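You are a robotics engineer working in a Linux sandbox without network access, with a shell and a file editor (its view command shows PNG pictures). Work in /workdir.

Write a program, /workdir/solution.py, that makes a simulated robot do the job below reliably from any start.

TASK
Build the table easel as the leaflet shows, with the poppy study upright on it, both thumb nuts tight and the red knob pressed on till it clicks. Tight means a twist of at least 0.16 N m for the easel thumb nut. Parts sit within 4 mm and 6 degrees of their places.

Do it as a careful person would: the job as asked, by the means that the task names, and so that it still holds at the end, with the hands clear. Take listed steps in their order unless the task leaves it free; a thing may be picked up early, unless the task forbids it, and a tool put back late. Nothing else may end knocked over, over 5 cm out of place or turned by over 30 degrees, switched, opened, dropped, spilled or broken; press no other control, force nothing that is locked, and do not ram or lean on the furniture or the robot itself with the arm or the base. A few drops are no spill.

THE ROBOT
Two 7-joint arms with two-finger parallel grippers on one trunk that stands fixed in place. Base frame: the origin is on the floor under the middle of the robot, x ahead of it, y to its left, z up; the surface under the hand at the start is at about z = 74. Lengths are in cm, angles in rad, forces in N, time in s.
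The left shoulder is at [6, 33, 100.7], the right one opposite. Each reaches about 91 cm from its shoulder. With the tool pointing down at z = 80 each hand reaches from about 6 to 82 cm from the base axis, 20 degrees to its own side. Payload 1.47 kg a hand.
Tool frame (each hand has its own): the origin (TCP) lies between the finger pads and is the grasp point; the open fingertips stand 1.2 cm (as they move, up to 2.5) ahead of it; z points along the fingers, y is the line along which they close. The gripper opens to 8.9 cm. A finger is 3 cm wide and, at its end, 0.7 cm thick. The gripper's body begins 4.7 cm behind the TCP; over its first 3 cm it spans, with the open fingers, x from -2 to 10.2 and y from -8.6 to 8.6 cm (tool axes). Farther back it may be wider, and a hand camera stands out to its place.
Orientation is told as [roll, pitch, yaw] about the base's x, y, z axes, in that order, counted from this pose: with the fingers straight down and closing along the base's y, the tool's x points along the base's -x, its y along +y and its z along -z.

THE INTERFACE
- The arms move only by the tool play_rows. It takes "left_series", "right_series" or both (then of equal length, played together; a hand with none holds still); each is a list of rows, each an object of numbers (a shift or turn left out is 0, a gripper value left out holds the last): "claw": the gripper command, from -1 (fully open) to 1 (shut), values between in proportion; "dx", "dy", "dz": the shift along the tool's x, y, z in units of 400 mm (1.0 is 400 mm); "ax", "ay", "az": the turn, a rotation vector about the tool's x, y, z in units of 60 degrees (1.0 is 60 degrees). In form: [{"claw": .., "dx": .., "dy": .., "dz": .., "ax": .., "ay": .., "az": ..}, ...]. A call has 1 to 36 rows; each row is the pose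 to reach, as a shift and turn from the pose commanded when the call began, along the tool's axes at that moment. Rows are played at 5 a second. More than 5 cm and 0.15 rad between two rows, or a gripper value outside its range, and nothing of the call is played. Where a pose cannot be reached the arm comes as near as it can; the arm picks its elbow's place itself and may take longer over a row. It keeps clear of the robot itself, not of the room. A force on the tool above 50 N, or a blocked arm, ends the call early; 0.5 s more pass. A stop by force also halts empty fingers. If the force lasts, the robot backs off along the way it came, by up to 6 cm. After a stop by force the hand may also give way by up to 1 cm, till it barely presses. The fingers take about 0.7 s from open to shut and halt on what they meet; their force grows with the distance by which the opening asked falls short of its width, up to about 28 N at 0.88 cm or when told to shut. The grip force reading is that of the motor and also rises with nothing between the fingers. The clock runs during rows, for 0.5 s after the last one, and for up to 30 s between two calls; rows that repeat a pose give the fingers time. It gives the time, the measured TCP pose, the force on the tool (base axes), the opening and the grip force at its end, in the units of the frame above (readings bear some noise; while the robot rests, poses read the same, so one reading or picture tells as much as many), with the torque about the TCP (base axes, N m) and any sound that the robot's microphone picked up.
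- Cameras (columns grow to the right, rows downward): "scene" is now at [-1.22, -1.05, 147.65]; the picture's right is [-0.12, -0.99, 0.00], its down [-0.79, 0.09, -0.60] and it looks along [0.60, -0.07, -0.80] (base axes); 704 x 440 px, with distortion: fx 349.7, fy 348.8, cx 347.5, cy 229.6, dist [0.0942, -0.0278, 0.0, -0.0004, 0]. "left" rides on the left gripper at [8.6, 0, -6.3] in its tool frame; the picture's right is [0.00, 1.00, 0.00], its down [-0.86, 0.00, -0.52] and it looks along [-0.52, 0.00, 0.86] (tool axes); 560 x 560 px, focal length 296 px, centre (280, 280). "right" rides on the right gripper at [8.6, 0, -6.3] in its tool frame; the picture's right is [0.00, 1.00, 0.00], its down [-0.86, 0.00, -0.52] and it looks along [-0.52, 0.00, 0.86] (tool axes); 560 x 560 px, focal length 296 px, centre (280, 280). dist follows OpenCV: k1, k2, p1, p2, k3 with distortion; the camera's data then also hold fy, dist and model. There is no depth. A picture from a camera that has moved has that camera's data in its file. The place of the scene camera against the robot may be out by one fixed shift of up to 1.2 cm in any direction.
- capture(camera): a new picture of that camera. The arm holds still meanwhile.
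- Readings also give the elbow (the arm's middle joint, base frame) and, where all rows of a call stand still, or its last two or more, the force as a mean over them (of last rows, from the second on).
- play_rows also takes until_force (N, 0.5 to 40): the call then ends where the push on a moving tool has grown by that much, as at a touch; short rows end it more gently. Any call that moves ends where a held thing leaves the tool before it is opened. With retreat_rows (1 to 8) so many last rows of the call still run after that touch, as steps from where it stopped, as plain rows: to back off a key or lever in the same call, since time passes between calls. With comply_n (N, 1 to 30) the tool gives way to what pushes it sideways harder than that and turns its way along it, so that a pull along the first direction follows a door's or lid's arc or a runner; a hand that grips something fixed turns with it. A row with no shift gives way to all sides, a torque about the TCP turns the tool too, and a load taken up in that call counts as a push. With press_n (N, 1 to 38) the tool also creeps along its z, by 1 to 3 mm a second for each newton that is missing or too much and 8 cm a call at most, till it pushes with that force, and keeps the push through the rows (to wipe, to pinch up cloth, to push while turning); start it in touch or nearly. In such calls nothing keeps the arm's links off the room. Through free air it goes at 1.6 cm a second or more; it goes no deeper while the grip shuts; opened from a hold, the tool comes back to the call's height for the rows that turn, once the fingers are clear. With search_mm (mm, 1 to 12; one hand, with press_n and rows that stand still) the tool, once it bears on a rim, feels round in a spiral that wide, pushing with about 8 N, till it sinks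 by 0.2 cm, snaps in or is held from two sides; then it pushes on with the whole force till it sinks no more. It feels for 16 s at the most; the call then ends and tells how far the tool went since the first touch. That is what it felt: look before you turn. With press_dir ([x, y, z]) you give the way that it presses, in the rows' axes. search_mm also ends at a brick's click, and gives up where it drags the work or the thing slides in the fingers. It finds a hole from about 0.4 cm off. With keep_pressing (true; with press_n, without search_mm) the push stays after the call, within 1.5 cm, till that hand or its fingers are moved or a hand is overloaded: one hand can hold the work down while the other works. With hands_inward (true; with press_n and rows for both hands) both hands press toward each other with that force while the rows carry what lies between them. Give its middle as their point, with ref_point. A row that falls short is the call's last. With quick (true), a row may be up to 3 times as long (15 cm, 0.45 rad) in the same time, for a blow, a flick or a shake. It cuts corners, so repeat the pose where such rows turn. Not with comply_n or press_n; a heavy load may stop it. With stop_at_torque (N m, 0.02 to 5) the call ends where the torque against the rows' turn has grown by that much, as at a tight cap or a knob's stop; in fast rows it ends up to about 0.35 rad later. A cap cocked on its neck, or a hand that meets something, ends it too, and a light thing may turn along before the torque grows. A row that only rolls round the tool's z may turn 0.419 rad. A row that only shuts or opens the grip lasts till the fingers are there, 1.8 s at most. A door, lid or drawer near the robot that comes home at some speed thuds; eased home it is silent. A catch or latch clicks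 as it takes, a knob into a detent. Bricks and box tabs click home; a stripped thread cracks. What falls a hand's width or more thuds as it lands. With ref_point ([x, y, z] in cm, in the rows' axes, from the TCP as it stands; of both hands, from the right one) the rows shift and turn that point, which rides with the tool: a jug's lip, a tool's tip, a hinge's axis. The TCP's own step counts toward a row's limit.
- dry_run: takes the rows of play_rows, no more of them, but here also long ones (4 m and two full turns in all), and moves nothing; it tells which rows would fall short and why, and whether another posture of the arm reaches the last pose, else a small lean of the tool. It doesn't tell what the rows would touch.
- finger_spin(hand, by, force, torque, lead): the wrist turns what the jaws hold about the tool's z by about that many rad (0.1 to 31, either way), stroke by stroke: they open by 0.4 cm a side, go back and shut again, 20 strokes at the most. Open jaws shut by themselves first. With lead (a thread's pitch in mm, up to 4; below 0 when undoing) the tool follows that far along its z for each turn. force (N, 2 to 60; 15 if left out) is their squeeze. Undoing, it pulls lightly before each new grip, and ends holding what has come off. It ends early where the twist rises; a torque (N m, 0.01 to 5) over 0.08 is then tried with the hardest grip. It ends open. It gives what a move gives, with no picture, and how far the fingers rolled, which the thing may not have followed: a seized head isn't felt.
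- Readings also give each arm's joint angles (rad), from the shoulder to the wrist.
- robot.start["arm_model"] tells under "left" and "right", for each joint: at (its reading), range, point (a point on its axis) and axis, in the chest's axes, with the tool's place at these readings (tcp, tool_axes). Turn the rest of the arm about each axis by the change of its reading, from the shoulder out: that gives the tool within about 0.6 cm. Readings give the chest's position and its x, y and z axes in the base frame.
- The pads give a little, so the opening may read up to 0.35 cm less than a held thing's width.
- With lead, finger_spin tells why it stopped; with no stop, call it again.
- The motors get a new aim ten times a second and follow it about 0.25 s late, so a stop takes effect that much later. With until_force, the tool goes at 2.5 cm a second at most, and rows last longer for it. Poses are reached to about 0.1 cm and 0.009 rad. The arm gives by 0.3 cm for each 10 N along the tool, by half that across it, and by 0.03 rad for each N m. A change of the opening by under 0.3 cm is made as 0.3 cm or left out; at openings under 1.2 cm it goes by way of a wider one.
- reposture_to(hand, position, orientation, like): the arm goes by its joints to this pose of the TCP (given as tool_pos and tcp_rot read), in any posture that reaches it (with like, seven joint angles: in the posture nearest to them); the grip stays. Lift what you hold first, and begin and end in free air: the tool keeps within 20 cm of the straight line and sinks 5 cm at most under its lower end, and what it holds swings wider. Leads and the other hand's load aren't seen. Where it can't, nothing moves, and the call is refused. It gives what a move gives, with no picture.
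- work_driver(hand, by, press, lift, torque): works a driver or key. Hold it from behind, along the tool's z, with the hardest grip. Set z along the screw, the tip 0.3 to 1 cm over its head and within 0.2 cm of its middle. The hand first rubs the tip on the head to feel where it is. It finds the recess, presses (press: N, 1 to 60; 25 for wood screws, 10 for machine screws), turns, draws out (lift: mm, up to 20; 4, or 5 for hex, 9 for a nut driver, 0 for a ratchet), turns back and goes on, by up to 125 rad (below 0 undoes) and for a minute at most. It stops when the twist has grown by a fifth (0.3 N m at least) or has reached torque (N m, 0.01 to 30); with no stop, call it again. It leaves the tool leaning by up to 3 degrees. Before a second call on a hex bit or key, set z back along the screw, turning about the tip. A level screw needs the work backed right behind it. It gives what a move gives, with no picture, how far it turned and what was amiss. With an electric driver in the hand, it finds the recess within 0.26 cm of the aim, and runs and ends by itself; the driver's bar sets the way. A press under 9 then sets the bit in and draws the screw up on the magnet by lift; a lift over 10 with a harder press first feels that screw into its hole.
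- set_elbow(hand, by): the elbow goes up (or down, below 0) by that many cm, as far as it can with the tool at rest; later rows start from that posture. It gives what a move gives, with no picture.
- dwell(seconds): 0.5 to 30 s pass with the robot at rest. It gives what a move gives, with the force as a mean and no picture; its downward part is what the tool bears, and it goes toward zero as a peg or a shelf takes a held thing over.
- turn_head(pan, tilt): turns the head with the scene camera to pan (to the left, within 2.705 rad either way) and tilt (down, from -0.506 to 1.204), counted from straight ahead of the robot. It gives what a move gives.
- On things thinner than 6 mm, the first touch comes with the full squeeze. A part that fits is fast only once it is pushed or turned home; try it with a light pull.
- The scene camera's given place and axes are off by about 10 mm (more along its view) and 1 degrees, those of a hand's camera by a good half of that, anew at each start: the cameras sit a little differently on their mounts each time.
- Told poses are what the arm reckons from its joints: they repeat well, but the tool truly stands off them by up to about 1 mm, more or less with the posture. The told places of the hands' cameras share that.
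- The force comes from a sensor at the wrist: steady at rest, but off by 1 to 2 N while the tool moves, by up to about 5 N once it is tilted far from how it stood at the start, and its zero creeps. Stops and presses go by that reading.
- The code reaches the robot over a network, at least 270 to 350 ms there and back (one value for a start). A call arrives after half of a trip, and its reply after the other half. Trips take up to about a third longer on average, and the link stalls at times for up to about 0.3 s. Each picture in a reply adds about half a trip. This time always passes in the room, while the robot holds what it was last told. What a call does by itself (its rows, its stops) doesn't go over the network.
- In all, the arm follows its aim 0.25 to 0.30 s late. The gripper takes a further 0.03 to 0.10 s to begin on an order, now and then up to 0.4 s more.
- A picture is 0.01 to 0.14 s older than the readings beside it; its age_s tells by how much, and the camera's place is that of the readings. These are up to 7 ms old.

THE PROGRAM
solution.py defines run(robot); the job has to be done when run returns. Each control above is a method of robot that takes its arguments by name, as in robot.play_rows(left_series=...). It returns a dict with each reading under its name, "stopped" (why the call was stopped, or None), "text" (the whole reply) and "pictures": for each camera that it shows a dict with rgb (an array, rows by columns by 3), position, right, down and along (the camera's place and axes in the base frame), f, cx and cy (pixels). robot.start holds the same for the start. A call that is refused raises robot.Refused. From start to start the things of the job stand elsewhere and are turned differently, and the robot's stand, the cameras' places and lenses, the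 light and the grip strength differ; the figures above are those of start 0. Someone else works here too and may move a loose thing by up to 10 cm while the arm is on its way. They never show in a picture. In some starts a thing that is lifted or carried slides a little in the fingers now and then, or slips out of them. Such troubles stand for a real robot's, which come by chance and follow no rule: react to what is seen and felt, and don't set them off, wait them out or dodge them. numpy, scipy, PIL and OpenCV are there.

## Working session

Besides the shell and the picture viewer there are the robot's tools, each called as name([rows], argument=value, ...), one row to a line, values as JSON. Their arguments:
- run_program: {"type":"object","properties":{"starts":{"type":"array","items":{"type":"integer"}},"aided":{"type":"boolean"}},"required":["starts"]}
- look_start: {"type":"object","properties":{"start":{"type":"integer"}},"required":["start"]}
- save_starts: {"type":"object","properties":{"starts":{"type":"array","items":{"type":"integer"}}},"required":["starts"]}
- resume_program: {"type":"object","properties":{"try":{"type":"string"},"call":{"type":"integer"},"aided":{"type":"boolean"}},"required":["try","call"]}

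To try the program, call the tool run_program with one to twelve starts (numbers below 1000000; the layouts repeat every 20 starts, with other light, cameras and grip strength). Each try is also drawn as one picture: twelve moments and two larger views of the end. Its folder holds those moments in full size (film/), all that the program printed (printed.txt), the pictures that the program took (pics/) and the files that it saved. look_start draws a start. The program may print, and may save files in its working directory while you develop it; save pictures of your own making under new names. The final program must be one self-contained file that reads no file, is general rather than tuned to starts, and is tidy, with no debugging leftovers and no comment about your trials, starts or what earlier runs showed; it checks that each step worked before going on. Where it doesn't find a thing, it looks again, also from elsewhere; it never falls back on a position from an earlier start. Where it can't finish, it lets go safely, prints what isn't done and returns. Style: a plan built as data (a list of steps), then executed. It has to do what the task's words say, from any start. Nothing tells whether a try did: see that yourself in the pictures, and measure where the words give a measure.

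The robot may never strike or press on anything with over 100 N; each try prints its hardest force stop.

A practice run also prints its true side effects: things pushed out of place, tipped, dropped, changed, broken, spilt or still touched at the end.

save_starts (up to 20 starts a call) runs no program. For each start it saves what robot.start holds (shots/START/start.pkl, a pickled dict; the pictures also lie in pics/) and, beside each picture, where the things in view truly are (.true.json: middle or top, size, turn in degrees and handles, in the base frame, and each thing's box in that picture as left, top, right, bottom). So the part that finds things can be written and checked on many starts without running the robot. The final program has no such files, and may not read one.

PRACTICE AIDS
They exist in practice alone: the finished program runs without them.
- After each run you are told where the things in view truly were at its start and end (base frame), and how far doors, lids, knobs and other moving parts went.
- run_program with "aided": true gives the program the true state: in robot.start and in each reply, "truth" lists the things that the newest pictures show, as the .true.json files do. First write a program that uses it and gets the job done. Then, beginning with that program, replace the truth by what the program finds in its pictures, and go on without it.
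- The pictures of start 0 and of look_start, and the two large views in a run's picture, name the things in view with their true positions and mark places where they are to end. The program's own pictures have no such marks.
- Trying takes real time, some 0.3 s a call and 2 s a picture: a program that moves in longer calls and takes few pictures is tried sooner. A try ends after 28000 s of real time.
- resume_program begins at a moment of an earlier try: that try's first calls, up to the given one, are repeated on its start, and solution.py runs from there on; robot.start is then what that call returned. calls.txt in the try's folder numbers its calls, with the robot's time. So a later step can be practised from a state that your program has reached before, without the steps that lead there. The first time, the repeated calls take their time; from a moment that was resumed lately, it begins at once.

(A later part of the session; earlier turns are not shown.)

```bash
cd /workdir && cat src/a_math.py | sed -n 1,186p | grep -nE "^def |^class |    def " ; cat src/c_hand.py; cat fake.py fk.sh fdrop.py
```

```text
28:def unit(v):
33:def pose(position=(0, 0, 0), axes=None):
41:def shift(x=0.0, y=0.0, z=0.0):
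45:def turn(axis, angle):
49:def inv(T):
53:def moved(T, points):
57:def from_twist(v):
62:def to_twist(T):
66:def gap(A, B):
72:def between(A, B, shares):
77:def yaw_of(T):
81:def along(T, way, shares):
88:def aligned(T, other, axis):
94:def wrapped(angle):
98:class Boxes:
101:    def __init__(self, middle=(), axes=(), half=()):
107:    def of(*corner_pairs):
112:    def join(sets):
117:    def __len__(self):
120:    def __add__(self, other):
123:    def __getitem__(self, index):
126:    def at(self, T):
132:    def grown(self, by):
135:    def extent(self):
138:    def corners(self):
142:    def hide(self, points, eye):
153:    def touch(self, others, within=0.0):
156:    def gaps(self, poses, others, enough=3.0):
160:    def clearance(self, others, enough=3.0):
# ---------------------------------------------------------------------------- the gripper

DOWN = np.diag([-1.0, 1.0, -1.0])
CAMERA = shift(8.62, 0, -6.28) @ turn(Y, -0.5439) @ turn(Z, PI / 2)
WIDE_OPEN = 8.9
TIP_CORNER = 1.35
DRIFT = (0.08, 0.003)    # how far a tool truly stands off its told pose, in cm and rad


def finger_reach(opening):
    """How far the fingertips stand ahead of the TCP; they swing on 5.5 cm links."""
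    return np.sqrt(5.5 ** 2 - (opening / 2 - 0.904) ** 2) - 2.954


def hand_boxes(opening):
    """The gripper in its tool frame: fingertips, pads, knuckles, body, and last the camera."""
    tip, pad = finger_reach(opening), opening / 2
    fingers = [((-wide, side * pad, tip - root), (wide, side * (pad + thick), tip - end))
               for wide, thick, root, end in ((TIP_CORNER, 0.65, 0.3, 0), (1.6, 0.65, 1.3, 0.3),
                                              (1.6, 1.25, 3.7, 1.3), (1.3, 2.2, 5.0, 3.7))
               for side in (-1, 1)]
    links = 6 + 0.3 * opening
    return Boxes.of(*fingers, ((-1.3, -links, -9.5), (1.3, -pad, tip - 5)),
                    ((-1.3, pad, -9.5), (1.3, links, tip - 5)),
                    ((-2.1, -4, -7.7), (2.1, 4, -4.7)), ((-3.8, -5, -15), (3.8, 5, -7.7)),
                    ((-5.8, -3, -11.7), (-3.3, 3, -8)), ((-4.2, -4.2, -29), (4.2, 4.2, -15)),
                    ((3.5, -0.7, -12.5), (6.5, 0.7, -9.3)), ((6.5, -0.7, -10.5), (8.5, 0.7, -7.8)),
                    ((7.5, -1.5, -9.4), (11.0, 1.5, -5.8)))


"""plans whole jobs against a kinematic stand-in for the robot, without pictures"""
from dev import *
import traceback
VERB=[0]; T0=[0.]
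def LOG(*a):
    if VERB[0]>1 or VERB[0] and a[0] in('grasp','clearing','relay','base track','rehearsed','drag','seating','viewpoints','viewpoint failed:','====',"retire","TROUBLE"): print('   ',round(T0[0]),*[np.round(x,2).tolist() if isinstance(x,(float,np.ndarray,np.floating)) else x for x in a])
def SHOW(*a): return ''
exec(compile(source(),'all.py','exec')); open('all.py','w').write(source())
class Fake:
    class Refused(Exception): pass
    def __init__(s,start):
        s.start=start; s.state={k:v for k,v in start.items() if k not in('pictures','text')}; s.state['stopped']=None; s.state['text']=''; s.state['heard']='snap'; s.t=0; s.L={k:Linkage(start,k) for k in('left','right')}; s.short=0; s.hits=[]; s.risk=s.carry=0
    def put(s,side,T,q):
        s.state[side+'_tool_pos']=T[:3,3].copy(); s.state[side+'_tcp_rot']=Rotation.from_matrix(T[:3,:3]@DOWN).as_euler('xyz'); s.state[side+'_joint angles']=q; T0[0]=s.t; return dict(s.state)
    def hit(s,side,q,what):
        arm=s.b.arms[side=='right']; o=s.b.other(arm); things=[t for t in s.b.scene.things if t.guess and t is not arm.load and not(t.carrier is not None and t.carrier is arm.load)]
        tools=s.L[side].forward(q)[0]
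        for name,B in [(t.kind.name,t.shape.hull.at(t.T)) for t in things]+[('room',s.b.scene.room()),('other',o.boxes())]:
            g=min(arm.hand().gaps(tools,B).min(),s.L[side].gaps(q,B).min())
            if g<0.0: s.hits.append((what,name,round(float(g),2))); LOG('====','HIT',side,name,np.minimum(arm.hand().gaps(tools,B),s.L[side].gaps(q,B)).round(1))
    def reposture_to(s,hand,position,orientation,like):
        s.hit(hand,np.linspace(s.state[hand+'_joint angles'],like,30),'swing')
        arm=s.b.arms[hand=='right']
        if arm.load: s.risk+=s.b.exposure(arm,np.linspace(arm.joints,like,10)).mean()*(1.1+seconds(np.array(like),arm.joints)); s.carry+=1.1+seconds(np.array(like),arm.joints)
        s.t+=1.1+seconds(np.array(like),np.array(s.state[hand+'_joint angles']))
        return s.put(hand,pose(position,Rotation.from_euler('xyz',orientation).as_matrix()@DOWN),np.array(like))
    def play_rows(s,until_force=None,**k):
        side='left' if 'left_series' in k else 'right'; arm=s.b.arms[side=='right']; q=arm.joints[None]; rows=k[side+'_series']; s.t+=1+.2*len(rows)
        for r in rows:
            T=arm.aim@from_twist(np.array([r[c] for c in('dx','dy','dz','ax','ay','az')])*np.repeat([40,PI/3],3)); q,ok=s.L[side].follow(q,T[None])
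            if not ok[0]: s.short+=1; print('      row falls short',side,T[:3,3].round(1),q.round(2)); break
        if 'claw' in r: s.state[side+'_opening']=max(4.45*(1-r['claw']),s.width if r['claw']>.99 else 0)
        return s.put(side,T,q[0])
    def finger_spin(s,hand,**k): s.t+=150; return dict(s.state,stopped='torque asked for')
class FB(Builder):
    def look(s,*arms): s.robot.t+=.4*len(arms); return []
    def still_there(s,*a): return True
    def examine(s,*a): return True
    def check_base(s): return []
    def grasp(s,thing,stance): s.robot.width=stance.grip.width; return super().grasp(thing,stance)
def job(n):
    r=Fake(load(n)); b=r.b=FB(r); b.robot=r; sc=b.scene; sc.measure=lambda views,things,*a,**k:[[] for t in things]; sc.confirms=lambda *a:True
    M,th,sc.bare,sc.top,sc.near_edge=pickle.load(open(f'v/scene{n}.pkl','rb'))
    for t,(name,T) in zip(sc.things,th): assert t.kind.name==name; t.set(T)
    sc.base.guess=Guess(sc.base.T); sc.base.offset=SAME
    t0=time.time(); events=[]
    sh=b.shift_thing
    def shift_thing(thing,*a): events.append(thing.kind.name); return sh(thing,*a)
    b.shift_thing=shift_thing
    dr=b.drag
    def drag(track): events.append('DRAG'); return dr(track)
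    b.drag=drag
    try:
        for step in PLAN: LOG('====',step.name); b.do(step)
        res='ok'
    except (Trouble,Impasse) as e:
        res=f'{step.name}: {e}'
        if VERB[0]: traceback.print_exc(limit=-3)
    print(n,res,'| site',np.round(b.site,2) if b.site is not None else None,'t',round(r.t),'cpu',round(time.time()-t0),'short',r.short,'risk %.0f/%.0f'%(r.risk,r.carry),r.hits,events,flush=True)
    return b
def plot(b,label=''):
    S=5; im=np.full((100*S,130*S,3),255,np.uint8); P=lambda c:np.int32(np.c_[(55-c[:,1])*S,(105-c[:,0])*S])
    ii,jj=np.nonzero(b.scene.bare); pts=P(np.c_[Chart.ORIGIN[0]+ii*.3,Chart.ORIGIN[1]+jj*.3]); ok=((pts>=0)&(pts<(130*S-2,100*S-2))).all(1)
    for d in((0,0),(0,1),(1,0),(1,1)): im[pts[ok,1]+d[0],pts[ok,0]+d[1]]=225
    for t in b.scene.known():
        for c in t.shape.hull.at(t.T).corners(): cv2.polylines(im,[cv2.convexHull(P(c))],True,(0,0,200) if t.carrier else (150,60,0),1,cv2.LINE_AA)
        if not t.carrier: cv2.putText(im,t.kind.name[:4],tuple(P(t.T[None,:3,3])[0]+(4,-4)),0,.35,(0,0,0),1)
    for a in b.arms:
        for c in a.boxes().corners(): cv2.polylines(im,[cv2.convexHull(P(c))],True,(0,170,0),1,cv2.LINE_AA)
    cv2.putText(im,label,(5,15),0,.5,(0,0,0),1); return im
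if __name__=='__main__':
    a=sys.argv[1:]; VERB[0]=a.count('-v'); a=[int(x) for x in a if x!='-v']
    for n in a or [n for n in range(20) if os.path.exists(f'v/scene{n}.pkl')]: b=job(n); cv2.imwrite(f'v/fk{n}.png',plot(b,str(n)))
#!/bin/bash
# fake-plan layouts on both cores
cd /workdir; printf "%s\n" "$@" | xargs -P2 -I{} sh -c 'python3 fake.py {} 2>&1 | tail -3 | cut -c1-300' | sort -n
"""fake planner: each kind is dropped in each way of lying, near its place or near its seat, just before its step"""
from fake import *
import copy
def trial(n,only,reps):
    r=Fake(load(n)); b=r.b=FB(r); b.robot=r; sc=b.scene; sc.measure=lambda views,things,*a,**k:[[] for t in things]; sc.confirms=lambda *a:True
    M,th,sc.bare,sc.top,sc.near_edge=pickle.load(open(f'v/scene{n}.pkl','rb'))
    for t,(name,T) in zip(sc.things,th): t.set(T)
    rnd=np.random.default_rng(n); seen=set(); b.survey=lambda *a:[]; sc.review=lambda *a:None
    for step in PLAN:
        kind=KINDS[step.kind]
        if step.kind not in seen and step.kind not in('base','study') and (not only or step.kind in only):
            seen.add(step.kind)
            for k,rest in list(enumerate(kind.rests))*reps:
                saved=[(t.carrier,t.guess and copy.copy(t.guess),t.offset,t.seat,t.level,t.exit) for t in sc.things],dict(b.built),dict(r.state)
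                th=[t for t in sc.loose() if t.kind is kind][0]; p=moved(th.T,kind.middle) if rnd.random()<.7 else sc.base.T[:3,3]; sig=3.
                while 1:
                    T=shift(*(p[:2]+rnd.normal(size=2)*sig),TABLE)@turn(Z,rnd.uniform(0,7))@rest; sig*=1.03
                    if not kind.shape.body.at(T).touch(sc.boxes([th]),0.02) and moved(T,kind.middle)[0]>sc.near_edge+1: break
                th.set(T,level=False); t0=time.time(); s0=r.t; ev=[]; at=th.T[:2,3].round(); r.hits=[]
                ho=b.hand_over; b.hand_over=lambda a:(ev.append('H'),ho(a))
                sd=b.set_down; b.set_down=lambda a,s:(ev.append(a.load.kind.name[:3]),sd(a,s))
                try: b.do(step); res='ok'
                except Impasse as e: res=str(e)
                del b.hand_over,b.set_down
                print(n,step.kind,k,at,res,ev,r.hits or '','t',round(r.t-s0),'cpu',round(time.time()-t0),flush=True)
                for t,s in zip(sc.things,saved[0]): t.carrier,t.guess,t.offset,t.seat,t.level,t.exit=s
                b.built=saved[1]; r.state=saved[2]
                for a in b.arms: a.read(r.state); a.aim=a.tool; a.load=None; a.engaged=False
        b.do(step)
    b.stand_down()
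VERB[0]=2*sys.argv.count('-v'); trial(int(sys.argv[1]),[a for a in sys.argv[2:] if a!='-v'],1)
```

```bash
cd /workdir && grep -E "STEP|rehearsed|drag|base track|TROUBLE|pushed|felt" runs/020_start63/dbg.txt | head -60 | cut -c1-200; python3 - <<'E'
import pickle,glob,numpy as np
for d in sorted(glob.glob('runs/020_start*')):
    out=[]
    for n in ['base','right_upright','left_upright','right_brace','left_brace','right_pin','left_pin','ledge','mast','cross_rail','left_thumb_nut','red_knob']:
        try: st=pickle.load(open(f'{d}/state_{n}.pkl','rb'))
        except: break
        c,g,o,s=st['things'][0]; T=g[0]@o; out.append('%.1f/%.2f'%(np.linalg.norm(T[:2,3]-st['site'][:2]),np.arctan2(T[1,0],T[0,0])-st['site'][2]))
    print(d[-2:],' '.join(out))
E
```

```text
  17   38.0 ==== STEP base
  17   38.0 rehearsed [ 54. -10.   0.] 14.800 [0.6 0.5 0.8 0.8 2.9 2.6 0.2 0.5 0.1 0.8 0.7 0.8 0.7 0.5 0.3 0.1 1.2 0.7]
  17   38.0 rehearsed [ 51.5  -13.    -0.15] 61.600 [ 0.6  0.5  0.8  0.8 50.   2.2  0.2  0.5  0.1  0.8  0.7  0.8  0.7  0.4  0.3  0.1  1.3  0.7]
  17   38.0 rehearsed [ 54.  -10.    0.3] 61.900 [ 0.4  0.3  0.8  0.9 50.   3.1  0.2  0.4  0.1  0.8  0.7  0.8  0.7  0.4  0.3  0.1  1.2  0.7]
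  17   38.0 rehearsed [ 59. -10.   0.] 62.000 [ 0.5  0.5  0.7  0.8 50.   2.6  0.2  0.6  0.1  0.8  0.7  0.8  0.7  0.5  0.3  0.1  1.2  0.7]
  17   38.0 base track 0.318 [[ 55.137 -12.974   0.084] [ 54.    -10.      0.   ]]
  24   63.5 drag 16 of 16
  30   73.3 ==== STEP right upright
  45  101.2 pushed -0.450 of -0.450
  48  105.6 pushed 0.640 of 0.600
  49  107.3 pushed 1.500 of 1.500
  50  110.1 pushed 2.000 of 2.400
  55  114.4 ==== STEP left upright
  75  146.1 pushed -0.450 of -0.450
  78  150.7 pushed 0.650 of 0.600
  79  152.4 pushed 1.500 of 1.500
  80  155.1 pushed 1.990 of 2.400
  85  159.2 ==== STEP right brace
 103  192.8 pushed -0.480 of -0.450
 106  197.2 pushed 0.130 of 0.600
 107  199.5 pushed 0.660 of 0.700
 108  201.2 pushed 1.430 of 1.500
 109  204.3 pushed 1.920 of 2.400
 114  208.8 ==== STEP left brace
 143  256.4 pushed -0.500 of -0.450
 146  258.8 pushed -0.480 of -0.450
 149  262.9 pushed 0.110 of 0.600
 150  264.8 pushed 0.130 of 0.700
 151  268.3 felt [ 0.016 -0.016 -2.018]
 152  270.1 pushed 2.020 of 2.400
 160  279.9 ==== STEP right pin
 306  535.5 TROUBLE the pin slipped out of the fingers
 433  739.0 TROUBLE the pin slipped out of the fingers
 460  795.3 TROUBLE no hand can get at the pin
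 462  795.3 TROUBLE no hand can get at the pin
 476  830.1 TROUBLE no hand can get at the pin
 490  863.5 TROUBLE no hand can get at the pin
52 0.2/0.02 0.3/0.01 0.3/0.01 0.4/0.01 0.3/0.01 2.0/0.18 2.0/0.18 2.0/0.18 2.1/0.18 2.0/0.18 2.0/0.18
53 0.3/-0.03 0.4/-0.03 0.4/-0.03 0.4/-0.03 0.4/-0.03 0.4/-0.03 0.4/-0.03 0.4/-0.03 0.4/-0.03 0.4/-0.03
54 0.1/0.00 0.0/0.00 0.1/0.00 0.0/0.01 0.0/0.00 0.0/0.01 0.1/0.01 0.1/0.01
55 0.3/-0.02 0.3/-0.02 0.3/-0.02 0.4/-0.02 0.4/-0.04 0.4/-0.04 0.4/-0.04 0.4/-0.04 0.4/-0.04 0.4/-0.04 0.4/-0.04 0.4/-0.04
56 0.1/0.00 0.0/0.00 0.0/0.00 0.1/0.01 0.1/0.00 0.0/0.00 0.0/0.00 0.0/0.00 0.0/0.01 0.0/0.00 0.1/0.01 0.1/0.00
57 0.0/0.00 0.1/0.00 0.1/0.00 0.2/0.01 0.1/0.01 0.2/0.00 0.2/0.01 0.2/0.01 0.1/0.00 0.1/0.01 0.1/0.01 0.1/0.00
58 0.2/-0.02 0.1/-0.02 0.1/-0.02 0.1/-0.02 0.1/-0.02 0.2/-0.02 0.1/-0.02 0.2/-0.02 0.1/-0.02 0.2/-0.02 0.3/-0.02 0.2/-0.02
59 0.5/-0.05 0.6/-0.06 0.6/-0.06 0.5/-0.05 0.5/-0.06 0.5/-0.06 0.6/-0.06 0.5/-0.06 0.5/-0.06 0.5/-0.06 0.5/-0.06 0.5/-0.05
60 0.3/-0.03 0.3/-0.03 0.3/-0.03 0.3/-0.03 0.4/-0.07 0.5/-0.07 0.4/-0.06 0.4/-0.07 0.4/-0.06 0.4/-0.07
61 0.7/0.07 0.7/0.07 0.8/0.07 0.7/0.07 0.7/0.07 34.8/1.64
62 0.6/-0.06 0.5/-0.06 0.5/-0.06 0.5/-0.06 0.5/-0.06 0.5/-0.06 0.5/-0.06 0.5/-0.06 0.6/-0.06 0.5/-0.06 0.6/-0.06 0.5/-0.06
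63 0.2/-0.02 0.1/-0.02 0.2/-0.02 1.3/-0.16 1.3/-0.16
```

```bash
cd /workdir && ./lg.sh 020_start63 "STEP right brace" 45; grep -E "^ *1(0[5-9]|1[0-4]) " runs/020_start63/dbg.txt | grep force | cut -c1-60,150-260 | head -20
```

```text
 85 159.2 ==== STEP right brace
 85 159.2 grasp brace left 0 0.310 [56.112 1.264 79.172]
 90 169.3 measured [[brace [68] 0.950]] 1.000 #24
 90 169.3 off by [0.028 0.003]
 93 174.6 still there 87 0.938 #25
 96 177.9 measured [[brace [49] 0.910]] 1.000 #26
 96 177.9 in hand [-0.07 0.058 -0.009 0.002 -0.012 0.002]
 96 177.9 seating left 0.650 [0 1.800 5]
 98 183.5 viewpoints 16 16 [1.659 2.028 2.869]
 102 186.9 measured [[brace [67 61] 0.930] [base [234 275] 0.320]] 1.000 #27
 102 186.9 measured [[brace [67 61] 0.860] [base [258 297] 0.710]] 3.000 #28
 102 186.9 measured [[brace [67 61] 0.920] [base [255 307] 0.810]] 9.000 #29
 102 186.9 in hand [-0.026 0.065 -0.048 0.014 -0.008 0.007]
 102 186.9 line up [[-2.077 3.711 2.953]] [-0.002 0.003 0.127]
 103 192.8 pushed -0.480 of -0.450
 105 192.8 measured [[brace [43 28] 0.850] [base [219 252] 0.930]] 1.000 #30
 105 192.8 in hand [ 0.02 0.07 -0.094 0.008 -0.004 -0. ]
 105 192.8 line up [[0.047 -0.074 0.518]] [ 0.012 -0.003 0.007]
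 106 197.2 left play_rows TOUCH 12 [-0.2 0. 0.1] opening 1.000
 106 197.2 pushed 0.130 of 0.600
 107 199.5 pushed 0.660 of 0.700
 108 201.2 pushed 1.430 of 1.500
 109 204.3 left play_rows TOUCH 11 [-0.2 0.1 0.5] opening 1.000
 109 204.3 pushed 1.920 of 2.400
 109 204.3 left 0.079
 114 208.8 measured [[base [239 270] 0.840]] 1.000 #31
 114 208.8 measured [[brace [56 32] 0.870] [base [247 270] 0.970]] 1.000 #32
 114 208.8 seated right brace [ 0.003 0.011 0.033 -0.015 0.001 -0.001] share 0.871 0.500 True
 114 208.8 STATE right brace
 114 208.8 ==== STEP left brace
 114 208.8 relay brace
 114 208.8 grasp brace left 4 6.150 [65.751 3.709 78.029]
 117 215.7 measured [[brace [64] 0.980]] 1.000 #33
 117 215.7 off by [0.044 0.008]
 120 220.7 still there 94 0.936 #34
 123 224.3 measured [[brace [40] 0.920]] 1.000 #35
 123 224.3 in hand [-0.092 0.04 -0.004 0.001 -0.004 0.002]
 125 227.3 measured [[brace [40] 0.850]] 1.000 #36
 125 227.3 in hand [-0.092 0.038 -0.004 -0.001 -0.001 0.002]
 128 234.8 left play_rows TOUCH 10 [0. 0.3 0.5] opening 1.000
 130 237.6 grasp brace left 0 0.070 [55.143 18.94 79.167]
 133 240.9 measured [[brace [68] 0.850]] 1.000 #37
 133 240.9 off by [0.099 0.004]
 136 246.0 still there 87 0.943 #38
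 139 249.4 measured [[brace [50] 1.000]] 1.000 #39
 106  197.2    left play_rows stopped in row 12 (left hand):e row's line, as far along as the tool got force [-0.2  0.   0.1] opening 1.000
 107  199.5    left play_rows None force [-0.1  0.1  0. ] op
 108  201.2    left play_rows None force [0.1 0.2 0.2] openi
 109  204.3    left play_rows stopped in row 11 (left hand):e row's line, as far along as the tool got force [-0.2  0.1  0.5] opening 1.000
 110  205.6    left play_rows None force [-0.1  0.   0.2] op
 111  207.0    left play_rows None force [-0.2  0.2  0.1] op
 112  208.8    left play_rows None force [0.  0.1 0.1] openi
```

```bash
cd /workdir && cat > w6.py <<'E'
from rp import *
R=Replay('020_start63'); b=R.state('left_upright'); VERB[0]=0
T0=b.scene.base.T
for e in R.o:
    if 84<=e[0]<=102:
        s=e[3] if isinstance(e[3],dict) else {}
        print(e[0],e[1],e[2].get('hand',e[2].get('camera',[k[:5] for k in e[2] if 'series' in k])),s.get('stopped'),s.get('heard'),*[(k[0],np.round(s[k+'_tool_pos'],1).tolist()) for k in('left','right') if k+'_tool_pos' in s])
        if e[1]=='capture':
            v=R.view(e[0]); base=b.scene.base; g=base.guess.T
            seen=b.scene.measure([v],[base],adjust=False)[0]; print('     base',len(seen[0]),round(support(seen),2),to_twist(inv(T0)@base.T).round(2)); base.guess.T=g
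E
python3 w6.py; grep -n -i "moved\|someone\|pushed\|side eff" runs/020_start63/*.txt | grep -v dbg.txt | head
```

```text
84 capture left None None
     base 243 0.98 [ 0.02  0.13 -0.01  0.   -0.   -0.  ]
85 capture right None None
     base 287 0.98 [-0.02 -0.09  0.01 -0.    0.   -0.  ]
86 play_rows ['left_'] None None ('l', [46.9, -1.8, 87.4]) ('r', [53.4, -14.3, 84.0])
87 reposture_to left None None ('l', [54.0, 24.1, 86.7]) ('r', [53.4, -14.2, 84.0])
88 reposture_to left None None ('l', [56.1, 1.3, 87.1]) ('r', [53.4, -14.3, 84.0])
89 play_rows ['left_'] None None ('l', [56.1, 1.3, 87.2]) ('r', [53.4, -14.3, 84.0])
90 capture left None None
     base 228 0.97 [ 0.97 -0.76  0.02  0.    0.   -0.14]
91 play_rows ['left_'] None None ('l', [56.1, 1.3, 84.0]) ('r', [53.4, -14.3, 84.0])
92 play_rows ['left_'] None None ('l', [56.2, 1.2, 79.2]) ('r', [53.4, -14.3, 84.0])
93 capture left None None
     base 130 0.87 [ 0.73 -0.79  0.01 -0.   -0.   -0.12]
94 play_rows ['left_'] None None ('l', [56.2, 1.2, 79.3]) ('r', [53.4, -14.3, 84.0])
95 play_rows ['left_'] None None ('l', [56.2, 1.4, 87.2]) ('r', [53.4, -14.3, 84.0])
96 capture left None None
     base 248 0.46 [ 1.26  0.61  0.01 -0.    0.   -0.11]
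97 reposture_to left None None ('l', [71.0, 19.3, 97.8]) ('r', [53.4, -14.3, 84.0])
98 reposture_to left None None ('l', [61.8, -2.3, 85.0]) ('r', [53.4, -14.3, 84.0])
99 reposture_to right None None ('l', [61.8, -2.3, 85.0]) ('r', [55.8, -17.8, 86.6])
100 reposture_to right None None ('l', [61.8, -2.3, 85.0]) ('r', [65.8, -16.8, 84.5])
101 capture left None None
     base 261 0.93 [ 1.   -0.65  0.03 -0.    0.   -0.14]
102 capture right None None
     base 309 0.93 [ 0.84 -0.85  0.   -0.    0.   -0.14]
```

```bash
cd /workdir && cat w1.py; cat >> w6.py <<'E'
print('--- gaps')
b=R.state('left_upright'); last=None
for e in R.o:
    if 85<=e[0]<=89 and e[1]!='capture':
        R.at(e[0]-1); arm=b.arms[0]; q0=arm.joints.copy(); q1=np.array(e[3]['left_joint angles']); print(e[0],e[1],q0.round(2),q1.round(2),np.round(e[2].get('like',0),2),round(e[3]['time_s']-arm.reply['time_s'],1))
        qs=np.linspace(q0,q1,15); T=arm.linkage.forward(qs)[0]
        for t in b.scene.riders()+[b.scene.base]:
            B=t.shape.hull.at(t.T); print('   ',t.kind.name,arm.hand().gaps(T,B,9).round(1),arm.linkage.gaps(qs,B,9).min().round(1))
        print('   P',T[::2,:3,3].round(0).tolist())
E
python3 w6.py | sed -n '/--- gaps/,$p' | cut -c1-220
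```

```text
from rp import *
def swings(run,state,calls):
    R=Replay(run); b=R.state(state); sc=b.scene
    for n in calls:
        e=R.L[n]
        if e[1]!='reposture_to' or not isinstance(e[3],dict): print(n,e[1],str(e[3])[:80]); continue
        R.at(n-1); arm=b.arms[e[2]['hand']=='right']; q0=arm.joints.copy(); t0=arm.reply['time_s']; like=np.array(e[2]['like']); R.at(n); q1=arm.joints
        qs=np.linspace(q0,q1,25); B=sc.boxes([])
        print(n,arm.side,'from',q0.round(2),'like',like.round(2),'diff',(q1-like).round(2),'dt',round(e[3]['time_s']-t0,1),'model',round(1.1+seconds(q0,like),1))
        print('    tool',arm.linkage.forward(qs)[0][::6,:3,3].round(0).tolist())
        print('    hand',arm.hand().gaps(arm.linkage.forward(qs)[0],B,15).round(0)); print('    link',arm.linkage.gaps(qs,B,15).round(0))
        print('    ',e[3]['text'][:0].replace('\n',' | '))
if __name__=='__main__':
    swings('020_start61','left_brace',range(229,241)); swings('020_start53','left_washer',range(453,458))
--- gaps
86 play_rows [ 0.17  0.85  0.04  1.91 -1.52 -1.23  0.39] [ 0.17  0.85  0.04  1.91 -1.52 -1.23  0.39] 0 3.0
    upright [7.5 7.5 7.5 7.5 7.5 7.5 7.5 7.5 7.5 7.5 7.5 7.5 7.5 7.5 7.5] 9.0
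    upright [3.8 3.8 3.8 3.8 3.8 3.8 3.8 3.8 3.8 3.8 3.8 3.8 3.8 3.8 3.8] 9.0
    base [8.8 8.8 8.8 8.8 8.8 8.8 8.8 8.8 8.8 8.8 8.8 8.8 8.8 8.8 8.8] 9.0
   P [[47.0, -2.0, 87.0], [47.0, -2.0, 87.0], [47.0, -2.0, 87.0], [47.0, -2.0, 87.0], [47.0, -2.0, 87.0], [47.0, -2.0, 87.0], [47.0, -2.0, 87.0], [47.0, -2.0, 87.0]]
87 reposture_to [ 0.17  0.85  0.04  1.91 -1.52 -1.23  0.39] [-0.14  0.21 -0.04  2.36 -1.62 -0.44  0.39] [-0.14  0.21 -0.03  2.36 -1.63 -0.44  0.4 ] 2.0
    upright [7.4 8.9 9.  9.  9.  9.  9.  9.  9.  9.  9.  9.  9.  9.  9. ] 9.0
    upright [2.5 3.6 4.9 6.2 7.7 9.  9.  9.  9.  9.  9.  9.  9.  9.  9. ] 9.0
    base [8.5 8.2 8.  7.7 7.5 8.6 9.  9.  9.  9.  9.  9.  9.  9.  9. ] 9.0
   P [[47.0, -2.0, 87.0], [49.0, 1.0, 87.0], [50.0, 4.0, 87.0], [52.0, 7.0, 87.0], [53.0, 11.0, 87.0], [54.0, 15.0, 87.0], [54.0, 20.0, 87.0], [54.0, 24.0, 87.0]]
88 reposture_to [-0.14  0.21 -0.04  2.36 -1.62 -0.44  0.39] [0.42 0.85 0.06 1.07 0.24 1.59 0.64] [0.42 0.85 0.05 1.05 0.25 1.6  0.64] 3.4
    upright [9.  9.  9.  9.  9.  9.  9.  9.  9.  9.  9.  9.  9.  6.6 2.8] 9.0
    upright [9.  9.  9.  9.  9.  9.  9.  9.  9.  9.  9.  9.  9.  9.  7.8] 9.0
    base [9.  9.  9.  9.  9.  9.  9.  9.  9.  9.  9.  9.  9.  9.  7.5] 9.0
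   P [[54.0, 24.0, 87.0], [64.0, 27.0, 88.0], [70.0, 29.0, 89.0], [73.0, 29.0, 89.0], [72.0, 26.0, 88.0], [69.0, 20.0, 86.0], [64.0, 11.0, 85.0], [56.0, 1.0, 87.0]]
89 play_rows [0.42 0.85 0.06 1.07 0.24 1.59 0.64] [0.42 0.85 0.06 1.06 0.24 1.6  0.65] 0 1.7
    upright [2.8 2.8 2.8 2.8 2.8 2.8 2.8 2.8 2.8 2.8 2.8 2.8 2.8 2.8 2.9] 9.0
    upright [7.8 7.8 7.8 7.8 7.8 7.8 7.8 7.8 7.8 7.8 7.8 7.8 7.8 7.8 7.8] 9.0
    base [7.5 7.5 7.5 7.5 7.5 7.5 7.5 7.5 7.5 7.5 7.5 7.6 7.6 7.6 7.6] 9.0
   P [[56.0, 1.0, 87.0], [56.0, 1.0, 87.0], [56.0, 1.0, 87.0], [56.0, 1.0, 87.0], [56.0, 1.0, 87.0], [56.0, 1.0, 87.0], [56.0, 1.0, 87.0], [56.0, 1.0, 87.0]]
```

```bash
cd /workdir && cat ed.py && cat > e1.py <<'E'
from ed import *
# F1
between('e_arm.py','    def swing(self, q, goal=None):','    def holds(self):','''    def swing(self, q, goal=None):
        """Goes straight by the joints to a posture. The robot keeps to that way only where it is
        near a straight line, so a wide swing is made in two halves. So is a refused one, unless it
        is short enough to be played as rows."""
        tools = self.linkage.forward(np.linspace(self.joints, q, 9))[0]
        goal = tools[-1] if goal is None else goal
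        angles = Rotation.from_matrix(goal[:3, :3] @ DOWN).as_euler("xyz")
        bulge = tools[:, :3, 3] - np.linspace(tools[0, :3, 3], tools[-1, :3, 3], 9)
        wide = np.linalg.norm(bulge, axis=1).max() > 9
        if not wide and self.command("reposture_to", hand=self.side, position=goal[:3, 3].tolist(),
                                     orientation=angles.tolist(), like=q.tolist()):
            self.aim = goal
        elif wide or abs(q - self.joints).max() > 0.45:
            self.swing((self.joints + q) / 2)
            self.swing(q, goal)
        else:
            self.move(*tools[2:-1:2], goal)
        meant, taken = self.linkage.forward(np.array([q, self.joints]))[1]
        if (self.reply["stopped"] or gap(goal, self.tool)[0] > 1.0
                or np.linalg.norm(meant - taken, axis=1).max() > 8):
            self.aim = self.tool
            raise Trouble(f"the {self.side} arm was stopped or went astray")

''')
sub('e_arm.py','self.low[3], self.high[3] = 0.45, 3.0','self.low[1], self.low[3], self.high[3] = -0.95, 0.45, 3.0')
sub('h_motion.py','''        costs += 0.3 + 0.05 * seconds(q, arm.joints) + 3 * self.crossed(arm, q, taken)
''','''        costs += 0.3 + 0.05 * seconds(q, arm.joints) + 3 * self.crossed(arm, q, taken)
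        costs += 2 * ((q[:, 5] < -1.1) & (tools[:, 2, 2] > -0.2))    # the robot shuns this posture
''')
# F2
sub('f_parts.py','''        + grips([(9.77, 5.05, 1.5), (-9.77, 5.05, 1.5)], -Z, (Y, -Y), 3.46, {0: 1.5}, play=0.21))),''',
'''        + grips([(7, -7.06, 1.5)], -Z, (X, -X), 1.88, {0: 0.7, 0.25: 1.7}, play=0.75)
        + grips([(9.81, -5, 1.5)], -Z, (Y, -Y), 3.38, {0: 0.7, 0.25: 1.7}, play=0.75))),''')
# F6: slanted grips only where they are needed
sub('f_parts.py','''    return (grips([point], -side, (top,), width, {-0.6: SPARE})
            + grips([point], -side, (-top,), width, {0.98: SPARE}))''','''    return (grips([point], -side, (top,), width, {-0.6: SPARE + 2.5})
            + grips([point], -side, (-top,), width, {0.98: SPARE + 2.5}))''')
# F7
sub('f_parts.py','''        if self.half.max() < 4:
            self.grips = [*self.grips, *(g for rest in self.rests[1:] for g in self.plain_grips(rest))]
''','')
between('f_parts.py','    def plain_grips(self, rest):','    def like(self','''    def makeshifts(self, T):
        """Grips from above on the thing in any pose, to take it out of a tight place."""
        up, found = T[2, :3], []
        lowest = (self.shape.body.at(T).corners()[..., 2].min() - moved(T, self.middle)[2])
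        axes = list(np.eye(3))
        if self.axis is not None and not self.stands_round(T):
            axes = [self.axis, unit(np.cross(self.axis, up))]
        for closing in axes:
            width = 2 * (self.half.min(where=self.axis == 0, initial=9) if self.axis is not None
                         and abs(closing @ self.axis) < 0.5 else self.half @ closing)
            if width < 7 and abs(closing @ up) < 0.6:
                down = unit(closing * (closing @ up) - up)
                side = np.cross(closing, down)
                depth = min(1.2, -lowest - 0.15)
                spread = np.eye(3)[self.half.argmax()] * self.half.max() * (self.half.max() > 4)
                points = [self.middle + depth * down + share * spread
                          for share in ((0, -0.55, 0.55) if spread.any() else (0,))]
                found += grips(points, down, (side, -side), width,
                               {0: SPARE + 2, 0.45: SPARE + 3, -0.45: SPARE + 3}, play=0.5)
        return found

''')
E
python3 e1.py; sed -n 1,140p src/b_shapes.py
```

```text
def sub(f,a,b,n=1):
    f='/workdir/src/'+f if '/' not in f else f
    s=open(f).read(); assert s.count(a)>=1,(f,a); assert n!=1 or s.count(a)==1,('ambiguous',f,a); open(f,'w').write(s.replace(a,b))
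def between(f,a,b,new):
    """replaces from the start of a up to (not including) b"""
    f='/workdir/src/'+f if '/' not in f else f
    s=open(f).read(); i=s.index(a); j=s.index(b,i+1) if b else len(s); open(f,'w').write(s[:i]+new+s[j:])
# ---------------------------------------------------------------------------- shapes

def spread(n):
    """n numbers in 0..1 such that those under any limit lie evenly along the list."""
    return (np.arange(n) * 0.61803398875 + 0.3) % 1


class Shape:
    """What a thing looks like (edge points, round flanks) and the room that it takes (boxes)."""
    SPACING = 0.12

    def __init__(self):
        self.edges = np.zeros((0, 14))    # point, tangent, the two faces' normals, rank, spacing
        self.flanks = []
        self.marks = []
        self.hull = Boxes()
        self.core = Boxes()

    @property
    def body(self):
        """The hull without pegs and studs."""
        volume = self.hull.half.prod(1)
        return self.hull[volume > 0.03 * volume.max()]

    def mark(self, colour, normal, *points):
        """Points that show a telling colour from the side of the normal."""
        self.marks.append((colour, np.array(points, float), normal))
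        return self

    def _add(self, points, tangents, normal_a, normal_b, spacing):
        n = len(points)
        columns = [np.broadcast_to(v, (n, 3)) for v in (points, tangents, normal_a, normal_b)]
        self.edges = np.vstack([self.edges, np.column_stack(columns + [spread(n), [spacing] * n])])
        return self

    def line(self, a, b, normal_a, normal_b):
        a, b = np.asarray(a, float), np.asarray(b, float)
        length = np.linalg.norm(b - a)
        inset = min(0.12, length / 3) / length
        shares = np.linspace(inset, 1 - inset, max(1, int(length / self.SPACING) - 1))
        return self._add(a + shares[:, None] * (b - a), unit(b - a), normal_a, normal_b,
                         self.SPACING)

    def ring(self, middle, axis, radius, hole=False, faces=((1, 0), (0, 1))):
        """A round edge; faces gives its two faces' normals as (along the axis, outward)."""
        n = max(24, int(2 * PI * radius / self.SPACING))
        a = (np.arange(n)[:, None] + 0.5) * 2 * PI / n
        u = unit(np.cross(axis, X if abs(axis[0]) < 0.5 else Y))
        out = np.cos(a) * u + np.sin(a) * np.cross(axis, u)
        normals = [unit(s * axis + r * out) for s, r in (((1, 0), (1, 0)) if hole else faces)]
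        return self._add(middle + radius * out, np.cross(axis, out), *normals, 2 * PI * radius / n)

    def window(self, x, y, z, half_x, half_y, side=1):
        """The rim of an oblong hole in a level face."""
        c = [(x + i * half_x, y + j * half_y, z) for i, j in ((-1, -1), (1, -1), (1, 1), (-1, 1))]
        for k in range(4):
            self.line(c[k - 1], c[k], side * Z, np.cross(Z, unit(np.subtract(c[k], c[k - 1]))))
        return self

    def prism(self, outline, axis, lo, hi, ends=(True, True)):
        """A counter-clockwise outline, drawn out along x (outline in y, z) or z (in x, y)."""
        u, v, w = (Y, Z, X) if axis == "x" else (X, Y, Z)
        corners = np.array([a * u + b * v for a, b in outline])
        sides = np.roll(corners, -1, 0) - corners
        normals = unit(np.cross(sides, w))
        for k, corner in enumerate(corners):
            for level, face in itertools.compress(((lo, -w), (hi, w)), ends):
                self.line(corner + level * w, corner + sides[k] + level * w, normals[k], face)
            if np.cross(normals[k - 1], normals[k]) @ w > 0.55:
                self.line(corner + lo * w, corner + hi * w, normals[k - 1], normals[k])
        return self

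    def solid(self, lo, hi):
        self.hull += Boxes.of((lo, hi))
        self.core += Boxes.of((lo, hi)).grown(-0.03)
        return self

    def slab(self, lo, hi, *holes):
        """A solid with oblong holes (x, y, half x, half y) through it, in their order along x."""
        ends = [lo[0], *(x + side * half for x, _, half, _ in holes for side in (-1, 1)), hi[0]]
        pieces = [((a, lo[1], lo[2]), (b, hi[1], hi[2])) for a, b in zip(ends[::2], ends[1::2])]
        for x, y, half_x, half_y in holes:
            self.window(x, y, lo[2], half_x, half_y, -1).window(x, y, hi[2], half_x, half_y)
            pieces += [((x - half_x - 0.1, a, lo[2]), (x + half_x + 0.1, b, hi[2]))
                       for a, b in ((lo[1], y - half_y), (y + half_y, hi[1]))]
        self.hull += Boxes.of((lo, hi))
        self.core += Boxes.of(*pieces).grown(-0.03)
        return self

    def block(self, lo, hi):
        outline = [(lo[0], lo[1]), (hi[0], lo[1]), (hi[0], hi[1]), (lo[0], hi[1])]
        return self.prism(outline, "z", lo[2], hi[2]).solid(lo, hi)

    def rod(self, radius, lo, hi, axis=Z, ends=(True, True)):
        """A cylinder about an axis through the origin."""
        for level, side in itertools.compress(((lo, -axis), (hi, axis)), ends):
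            self.ring(level * axis, side, radius)
        return self.cone((radius, lo), (radius, hi), axis)

    def cone(self, bottom, top, axis=Z):
        """A round flank between two pairs of radius and height."""
        (below, lo), (above, hi) = bottom, top
        self.flanks.append((lo * axis, hi * axis, below, above))
        upright, radius = SAME if axis[2] else turn(X, -PI / 2), (below + above) / 2
        for angle in np.arange(4) * PI / 4 if radius > 1.5 else (0, PI / 2):
            wide, narrow = radius * np.array((0.97, 0.4) if radius > 1.5 else (1.0, 0.65))
            self.hull += Boxes.of(((-wide, -narrow, lo), (wide, narrow, hi))).at(
                upright @ turn(Z, angle))
        inner = 0.68 * min(below, above)
        self.core += Boxes.of(((-inner, -inner, lo + 0.03), (inner, inner, hi - 0.03))).at(upright)
        return self

    def outline(self, eye, spacing):
        """Points and tangents of the edges that face the eye, about spacing (rad) apart."""
        e = self.edges
        sight = eye - e[:, :3]
        distance = np.linalg.norm(sight, axis=1)
        facing = np.maximum((e[:, 6:9] * sight).sum(1), (e[:, 9:12] * sight).sum(1)) / distance
        across = np.linalg.norm(np.cross(e[:, 3:6], sight), axis=1) / distance
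        keep = (facing > 0.03) & (e[:, 12] * spacing < e[:, 13] * across / distance)
        points, tangents = [e[keep, :3]], [e[keep, 3:6]]
        for a, b, near, other in self.flanks:
            length = np.linalg.norm(b - a)
            axis = (b - a) / length
            height = (eye - a) @ axis
            out = eye - a - height * axis
            far, radius = np.linalg.norm(out), near + (other - near) * height / length
            if far > 1.2 * abs(radius):
                n = max(1, int(length * far / np.linalg.norm(eye - (a + b) / 2) ** 2 / spacing))
                for side in (-1, 1):
                    normal = (radius * out + side * np.sqrt(far ** 2 - radius ** 2)
                              * np.cross(axis, out)) / far ** 2
                    run = b - a + (other - near) * normal
                    points.append(a + near * normal + (np.arange(n)[:, None] + 0.5) / n * run)
                    tangents.append(np.tile(unit(run), (n, 1)))
        points, tangents = np.vstack(points), np.vstack(tangents)
        keep = ~self.core.hide(points, eye)
        return points[keep], tangents[keep]
```

```bash
cd /workdir && cat > e2.py <<'E'
from ed import *
between('f_parts.py','    def makeshifts(self, T):','    def like(self','''    def makeshifts(self, T):
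        """Grips from above on the thing in any pose, to take it out of a tight place."""
        up, length, found = T[2, :3], np.diag(self.half)[self.half.argmax()], []
        height = moved(T, self.middle)[2] - self.shape.body.at(T).corners()[..., 2].min()
        shares = (0, -0.55, 0.55) if self.half.max() > 4 else (0,)
        for closing, half in zip(np.eye(3), self.half):
            if half < 3.5 and abs(closing @ up) < 0.72:
                down = unit(closing * (closing @ up) - up)
                side, tip = np.cross(closing, down), self.middle + min(height - 0.15, 1.2) * down
                found += grips([tip + share * length for share in shares], down, (side, -side),
                               2 * half, {0: 0, 0.45: 1, -0.45: 1}, SPARE + 2.2, play=0.5)
        return found

''')
sub('g_scene.py','''        self.seat = None
        self.misses''','''        self.seat = None
        self.makeshifts = []
        self.misses''')
sub('g_scene.py','''        self.level, self.exit = level, self.LIFT

''','''        self.level, self.exit = level, self.LIFT
        if not carrier:
            self.makeshifts = self.kind.makeshifts(local)

''')
sub('i_handle.py','thing.kind.grips.index(grip), round','(list(thing.kind.grips) + thing.makeshifts + [grip]).index(grip), round')
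sub('i_handle.py','''        waiting, wishes = [thing, *waiting], self.wishes(thing.kind)
        for _ in range(5):
''','''        waiting = [thing, *waiting]
        for _ in range(5):
            wishes = list(itertools.product(self.arms, thing.kind.grips + thing.makeshifts))
''')
# F10
sub('i_handle.py','''        views = self.look(arm, self.other(arm)) if others else self.look(arm)
        _, *seen''','''        views = self.look(arm, self.other(arm)) if others else self.look(arm)
        places = [thing.T for thing in others]
        _, *seen''')
sub('i_handle.py','''        for thing, sightings in zip(others, seen):
            if in_view(sightings) and support(sightings) < 0.45:
''','''        for thing, sightings, T in zip(others, seen, places):
            if gap(T, thing.T)[0] > 1.5 or in_view(sightings) and support(sightings) < 0.45:
''')
# F11: hand over before setting down just anywhere
between('i_handle.py','    def hand_over(self, arm):','        thing, taker, obstacles','''    def hand_over(self, arm, wanted):
        """Passes the load to the other hand, in the air and in one of the wanted grips; tells
        whether there was a way to."""
''')
sub('i_handle.py','''        for grip, (tag, spin) in itertools.product(thing.kind.grips, enumerate(thing.kind.turns)):
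            sweep = hand_boxes(grip.width + 2 * grip.play).at(spin @ along(grip.T, -grip.T[:3, 2], (0, 3, 7)))
            if grip.cost < SPARE and len(options) < 300 and not sweep.at(thing.local).touch(holder, 0.3):
''','''        wanted = [grip for who, grip in wanted if who is taker and not taker.load]
        for grip, (tag, spin) in itertools.product(wanted, enumerate(thing.kind.turns)):
            sweep = hand_boxes(grip.width + 2 * grip.play).at(spin @ along(grip.T, -grip.T[:3, 2], (0, 3, 7)))
            if len(options) < 300 and not sweep.at(thing.local).touch(holder, 0.3):
''')
between('i_handle.py','''                if not self.grasp(thing, stance):
                    break
''','    def shift_thing(self','''                if not self.grasp(thing, stance):
                    break
                self.let_go(arm)
                return True
        arm.engaged = False
        return False

    def set_aside(self, arm, laters, keep_out=Boxes()):
        """Gets rid of the load: best so that one of the wishes in laters can take it again, or
        else has it already."""
        thing = arm.load
        for wishes in (laters, self.wishes(thing.kind)):
            stance = self.putting(thing, {(arm, self.held(arm)): 0}, wishes, keep_out)
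            if stance:
                return self.set_down(arm, stance)
            if self.hand_over(arm, wishes):
                return None
        raise Trouble(f"the {thing.kind.name} can be neither set down nor handed over")

''')
E
python3 e2.py; grep -n "empty_hand\|set_aside\|shift_thing(" src/*.py
```

```text
src/i_handle.py:275:    def set_aside(self, arm, laters, keep_out=Boxes()):
src/i_handle.py:287:    def shift_thing(self, thing, laters, keep_out=Boxes(), waiting=()):
src/i_handle.py:308:                return self.set_aside(pick.arm, laters, keep_out)
src/i_handle.py:311:    def empty_hand(self, arm):
src/i_handle.py:313:            self.set_aside(arm, self.wishes(arm.load.kind, 0.5))
src/i_handle.py:320:                self.shift_thing(thing, self.wishes(thing.kind, 0.5), boxes.grown(0.5), waiting)
src/j_build.py:250:                self.empty_hand(arm)
src/j_build.py:302:                self.empty_hand(arm)
src/j_build.py:318:                self.shift_thing(things[0], finals)
src/j_build.py:572:        for action, arm in itertools.product((self.empty_hand, self.retire), self.arms):
```

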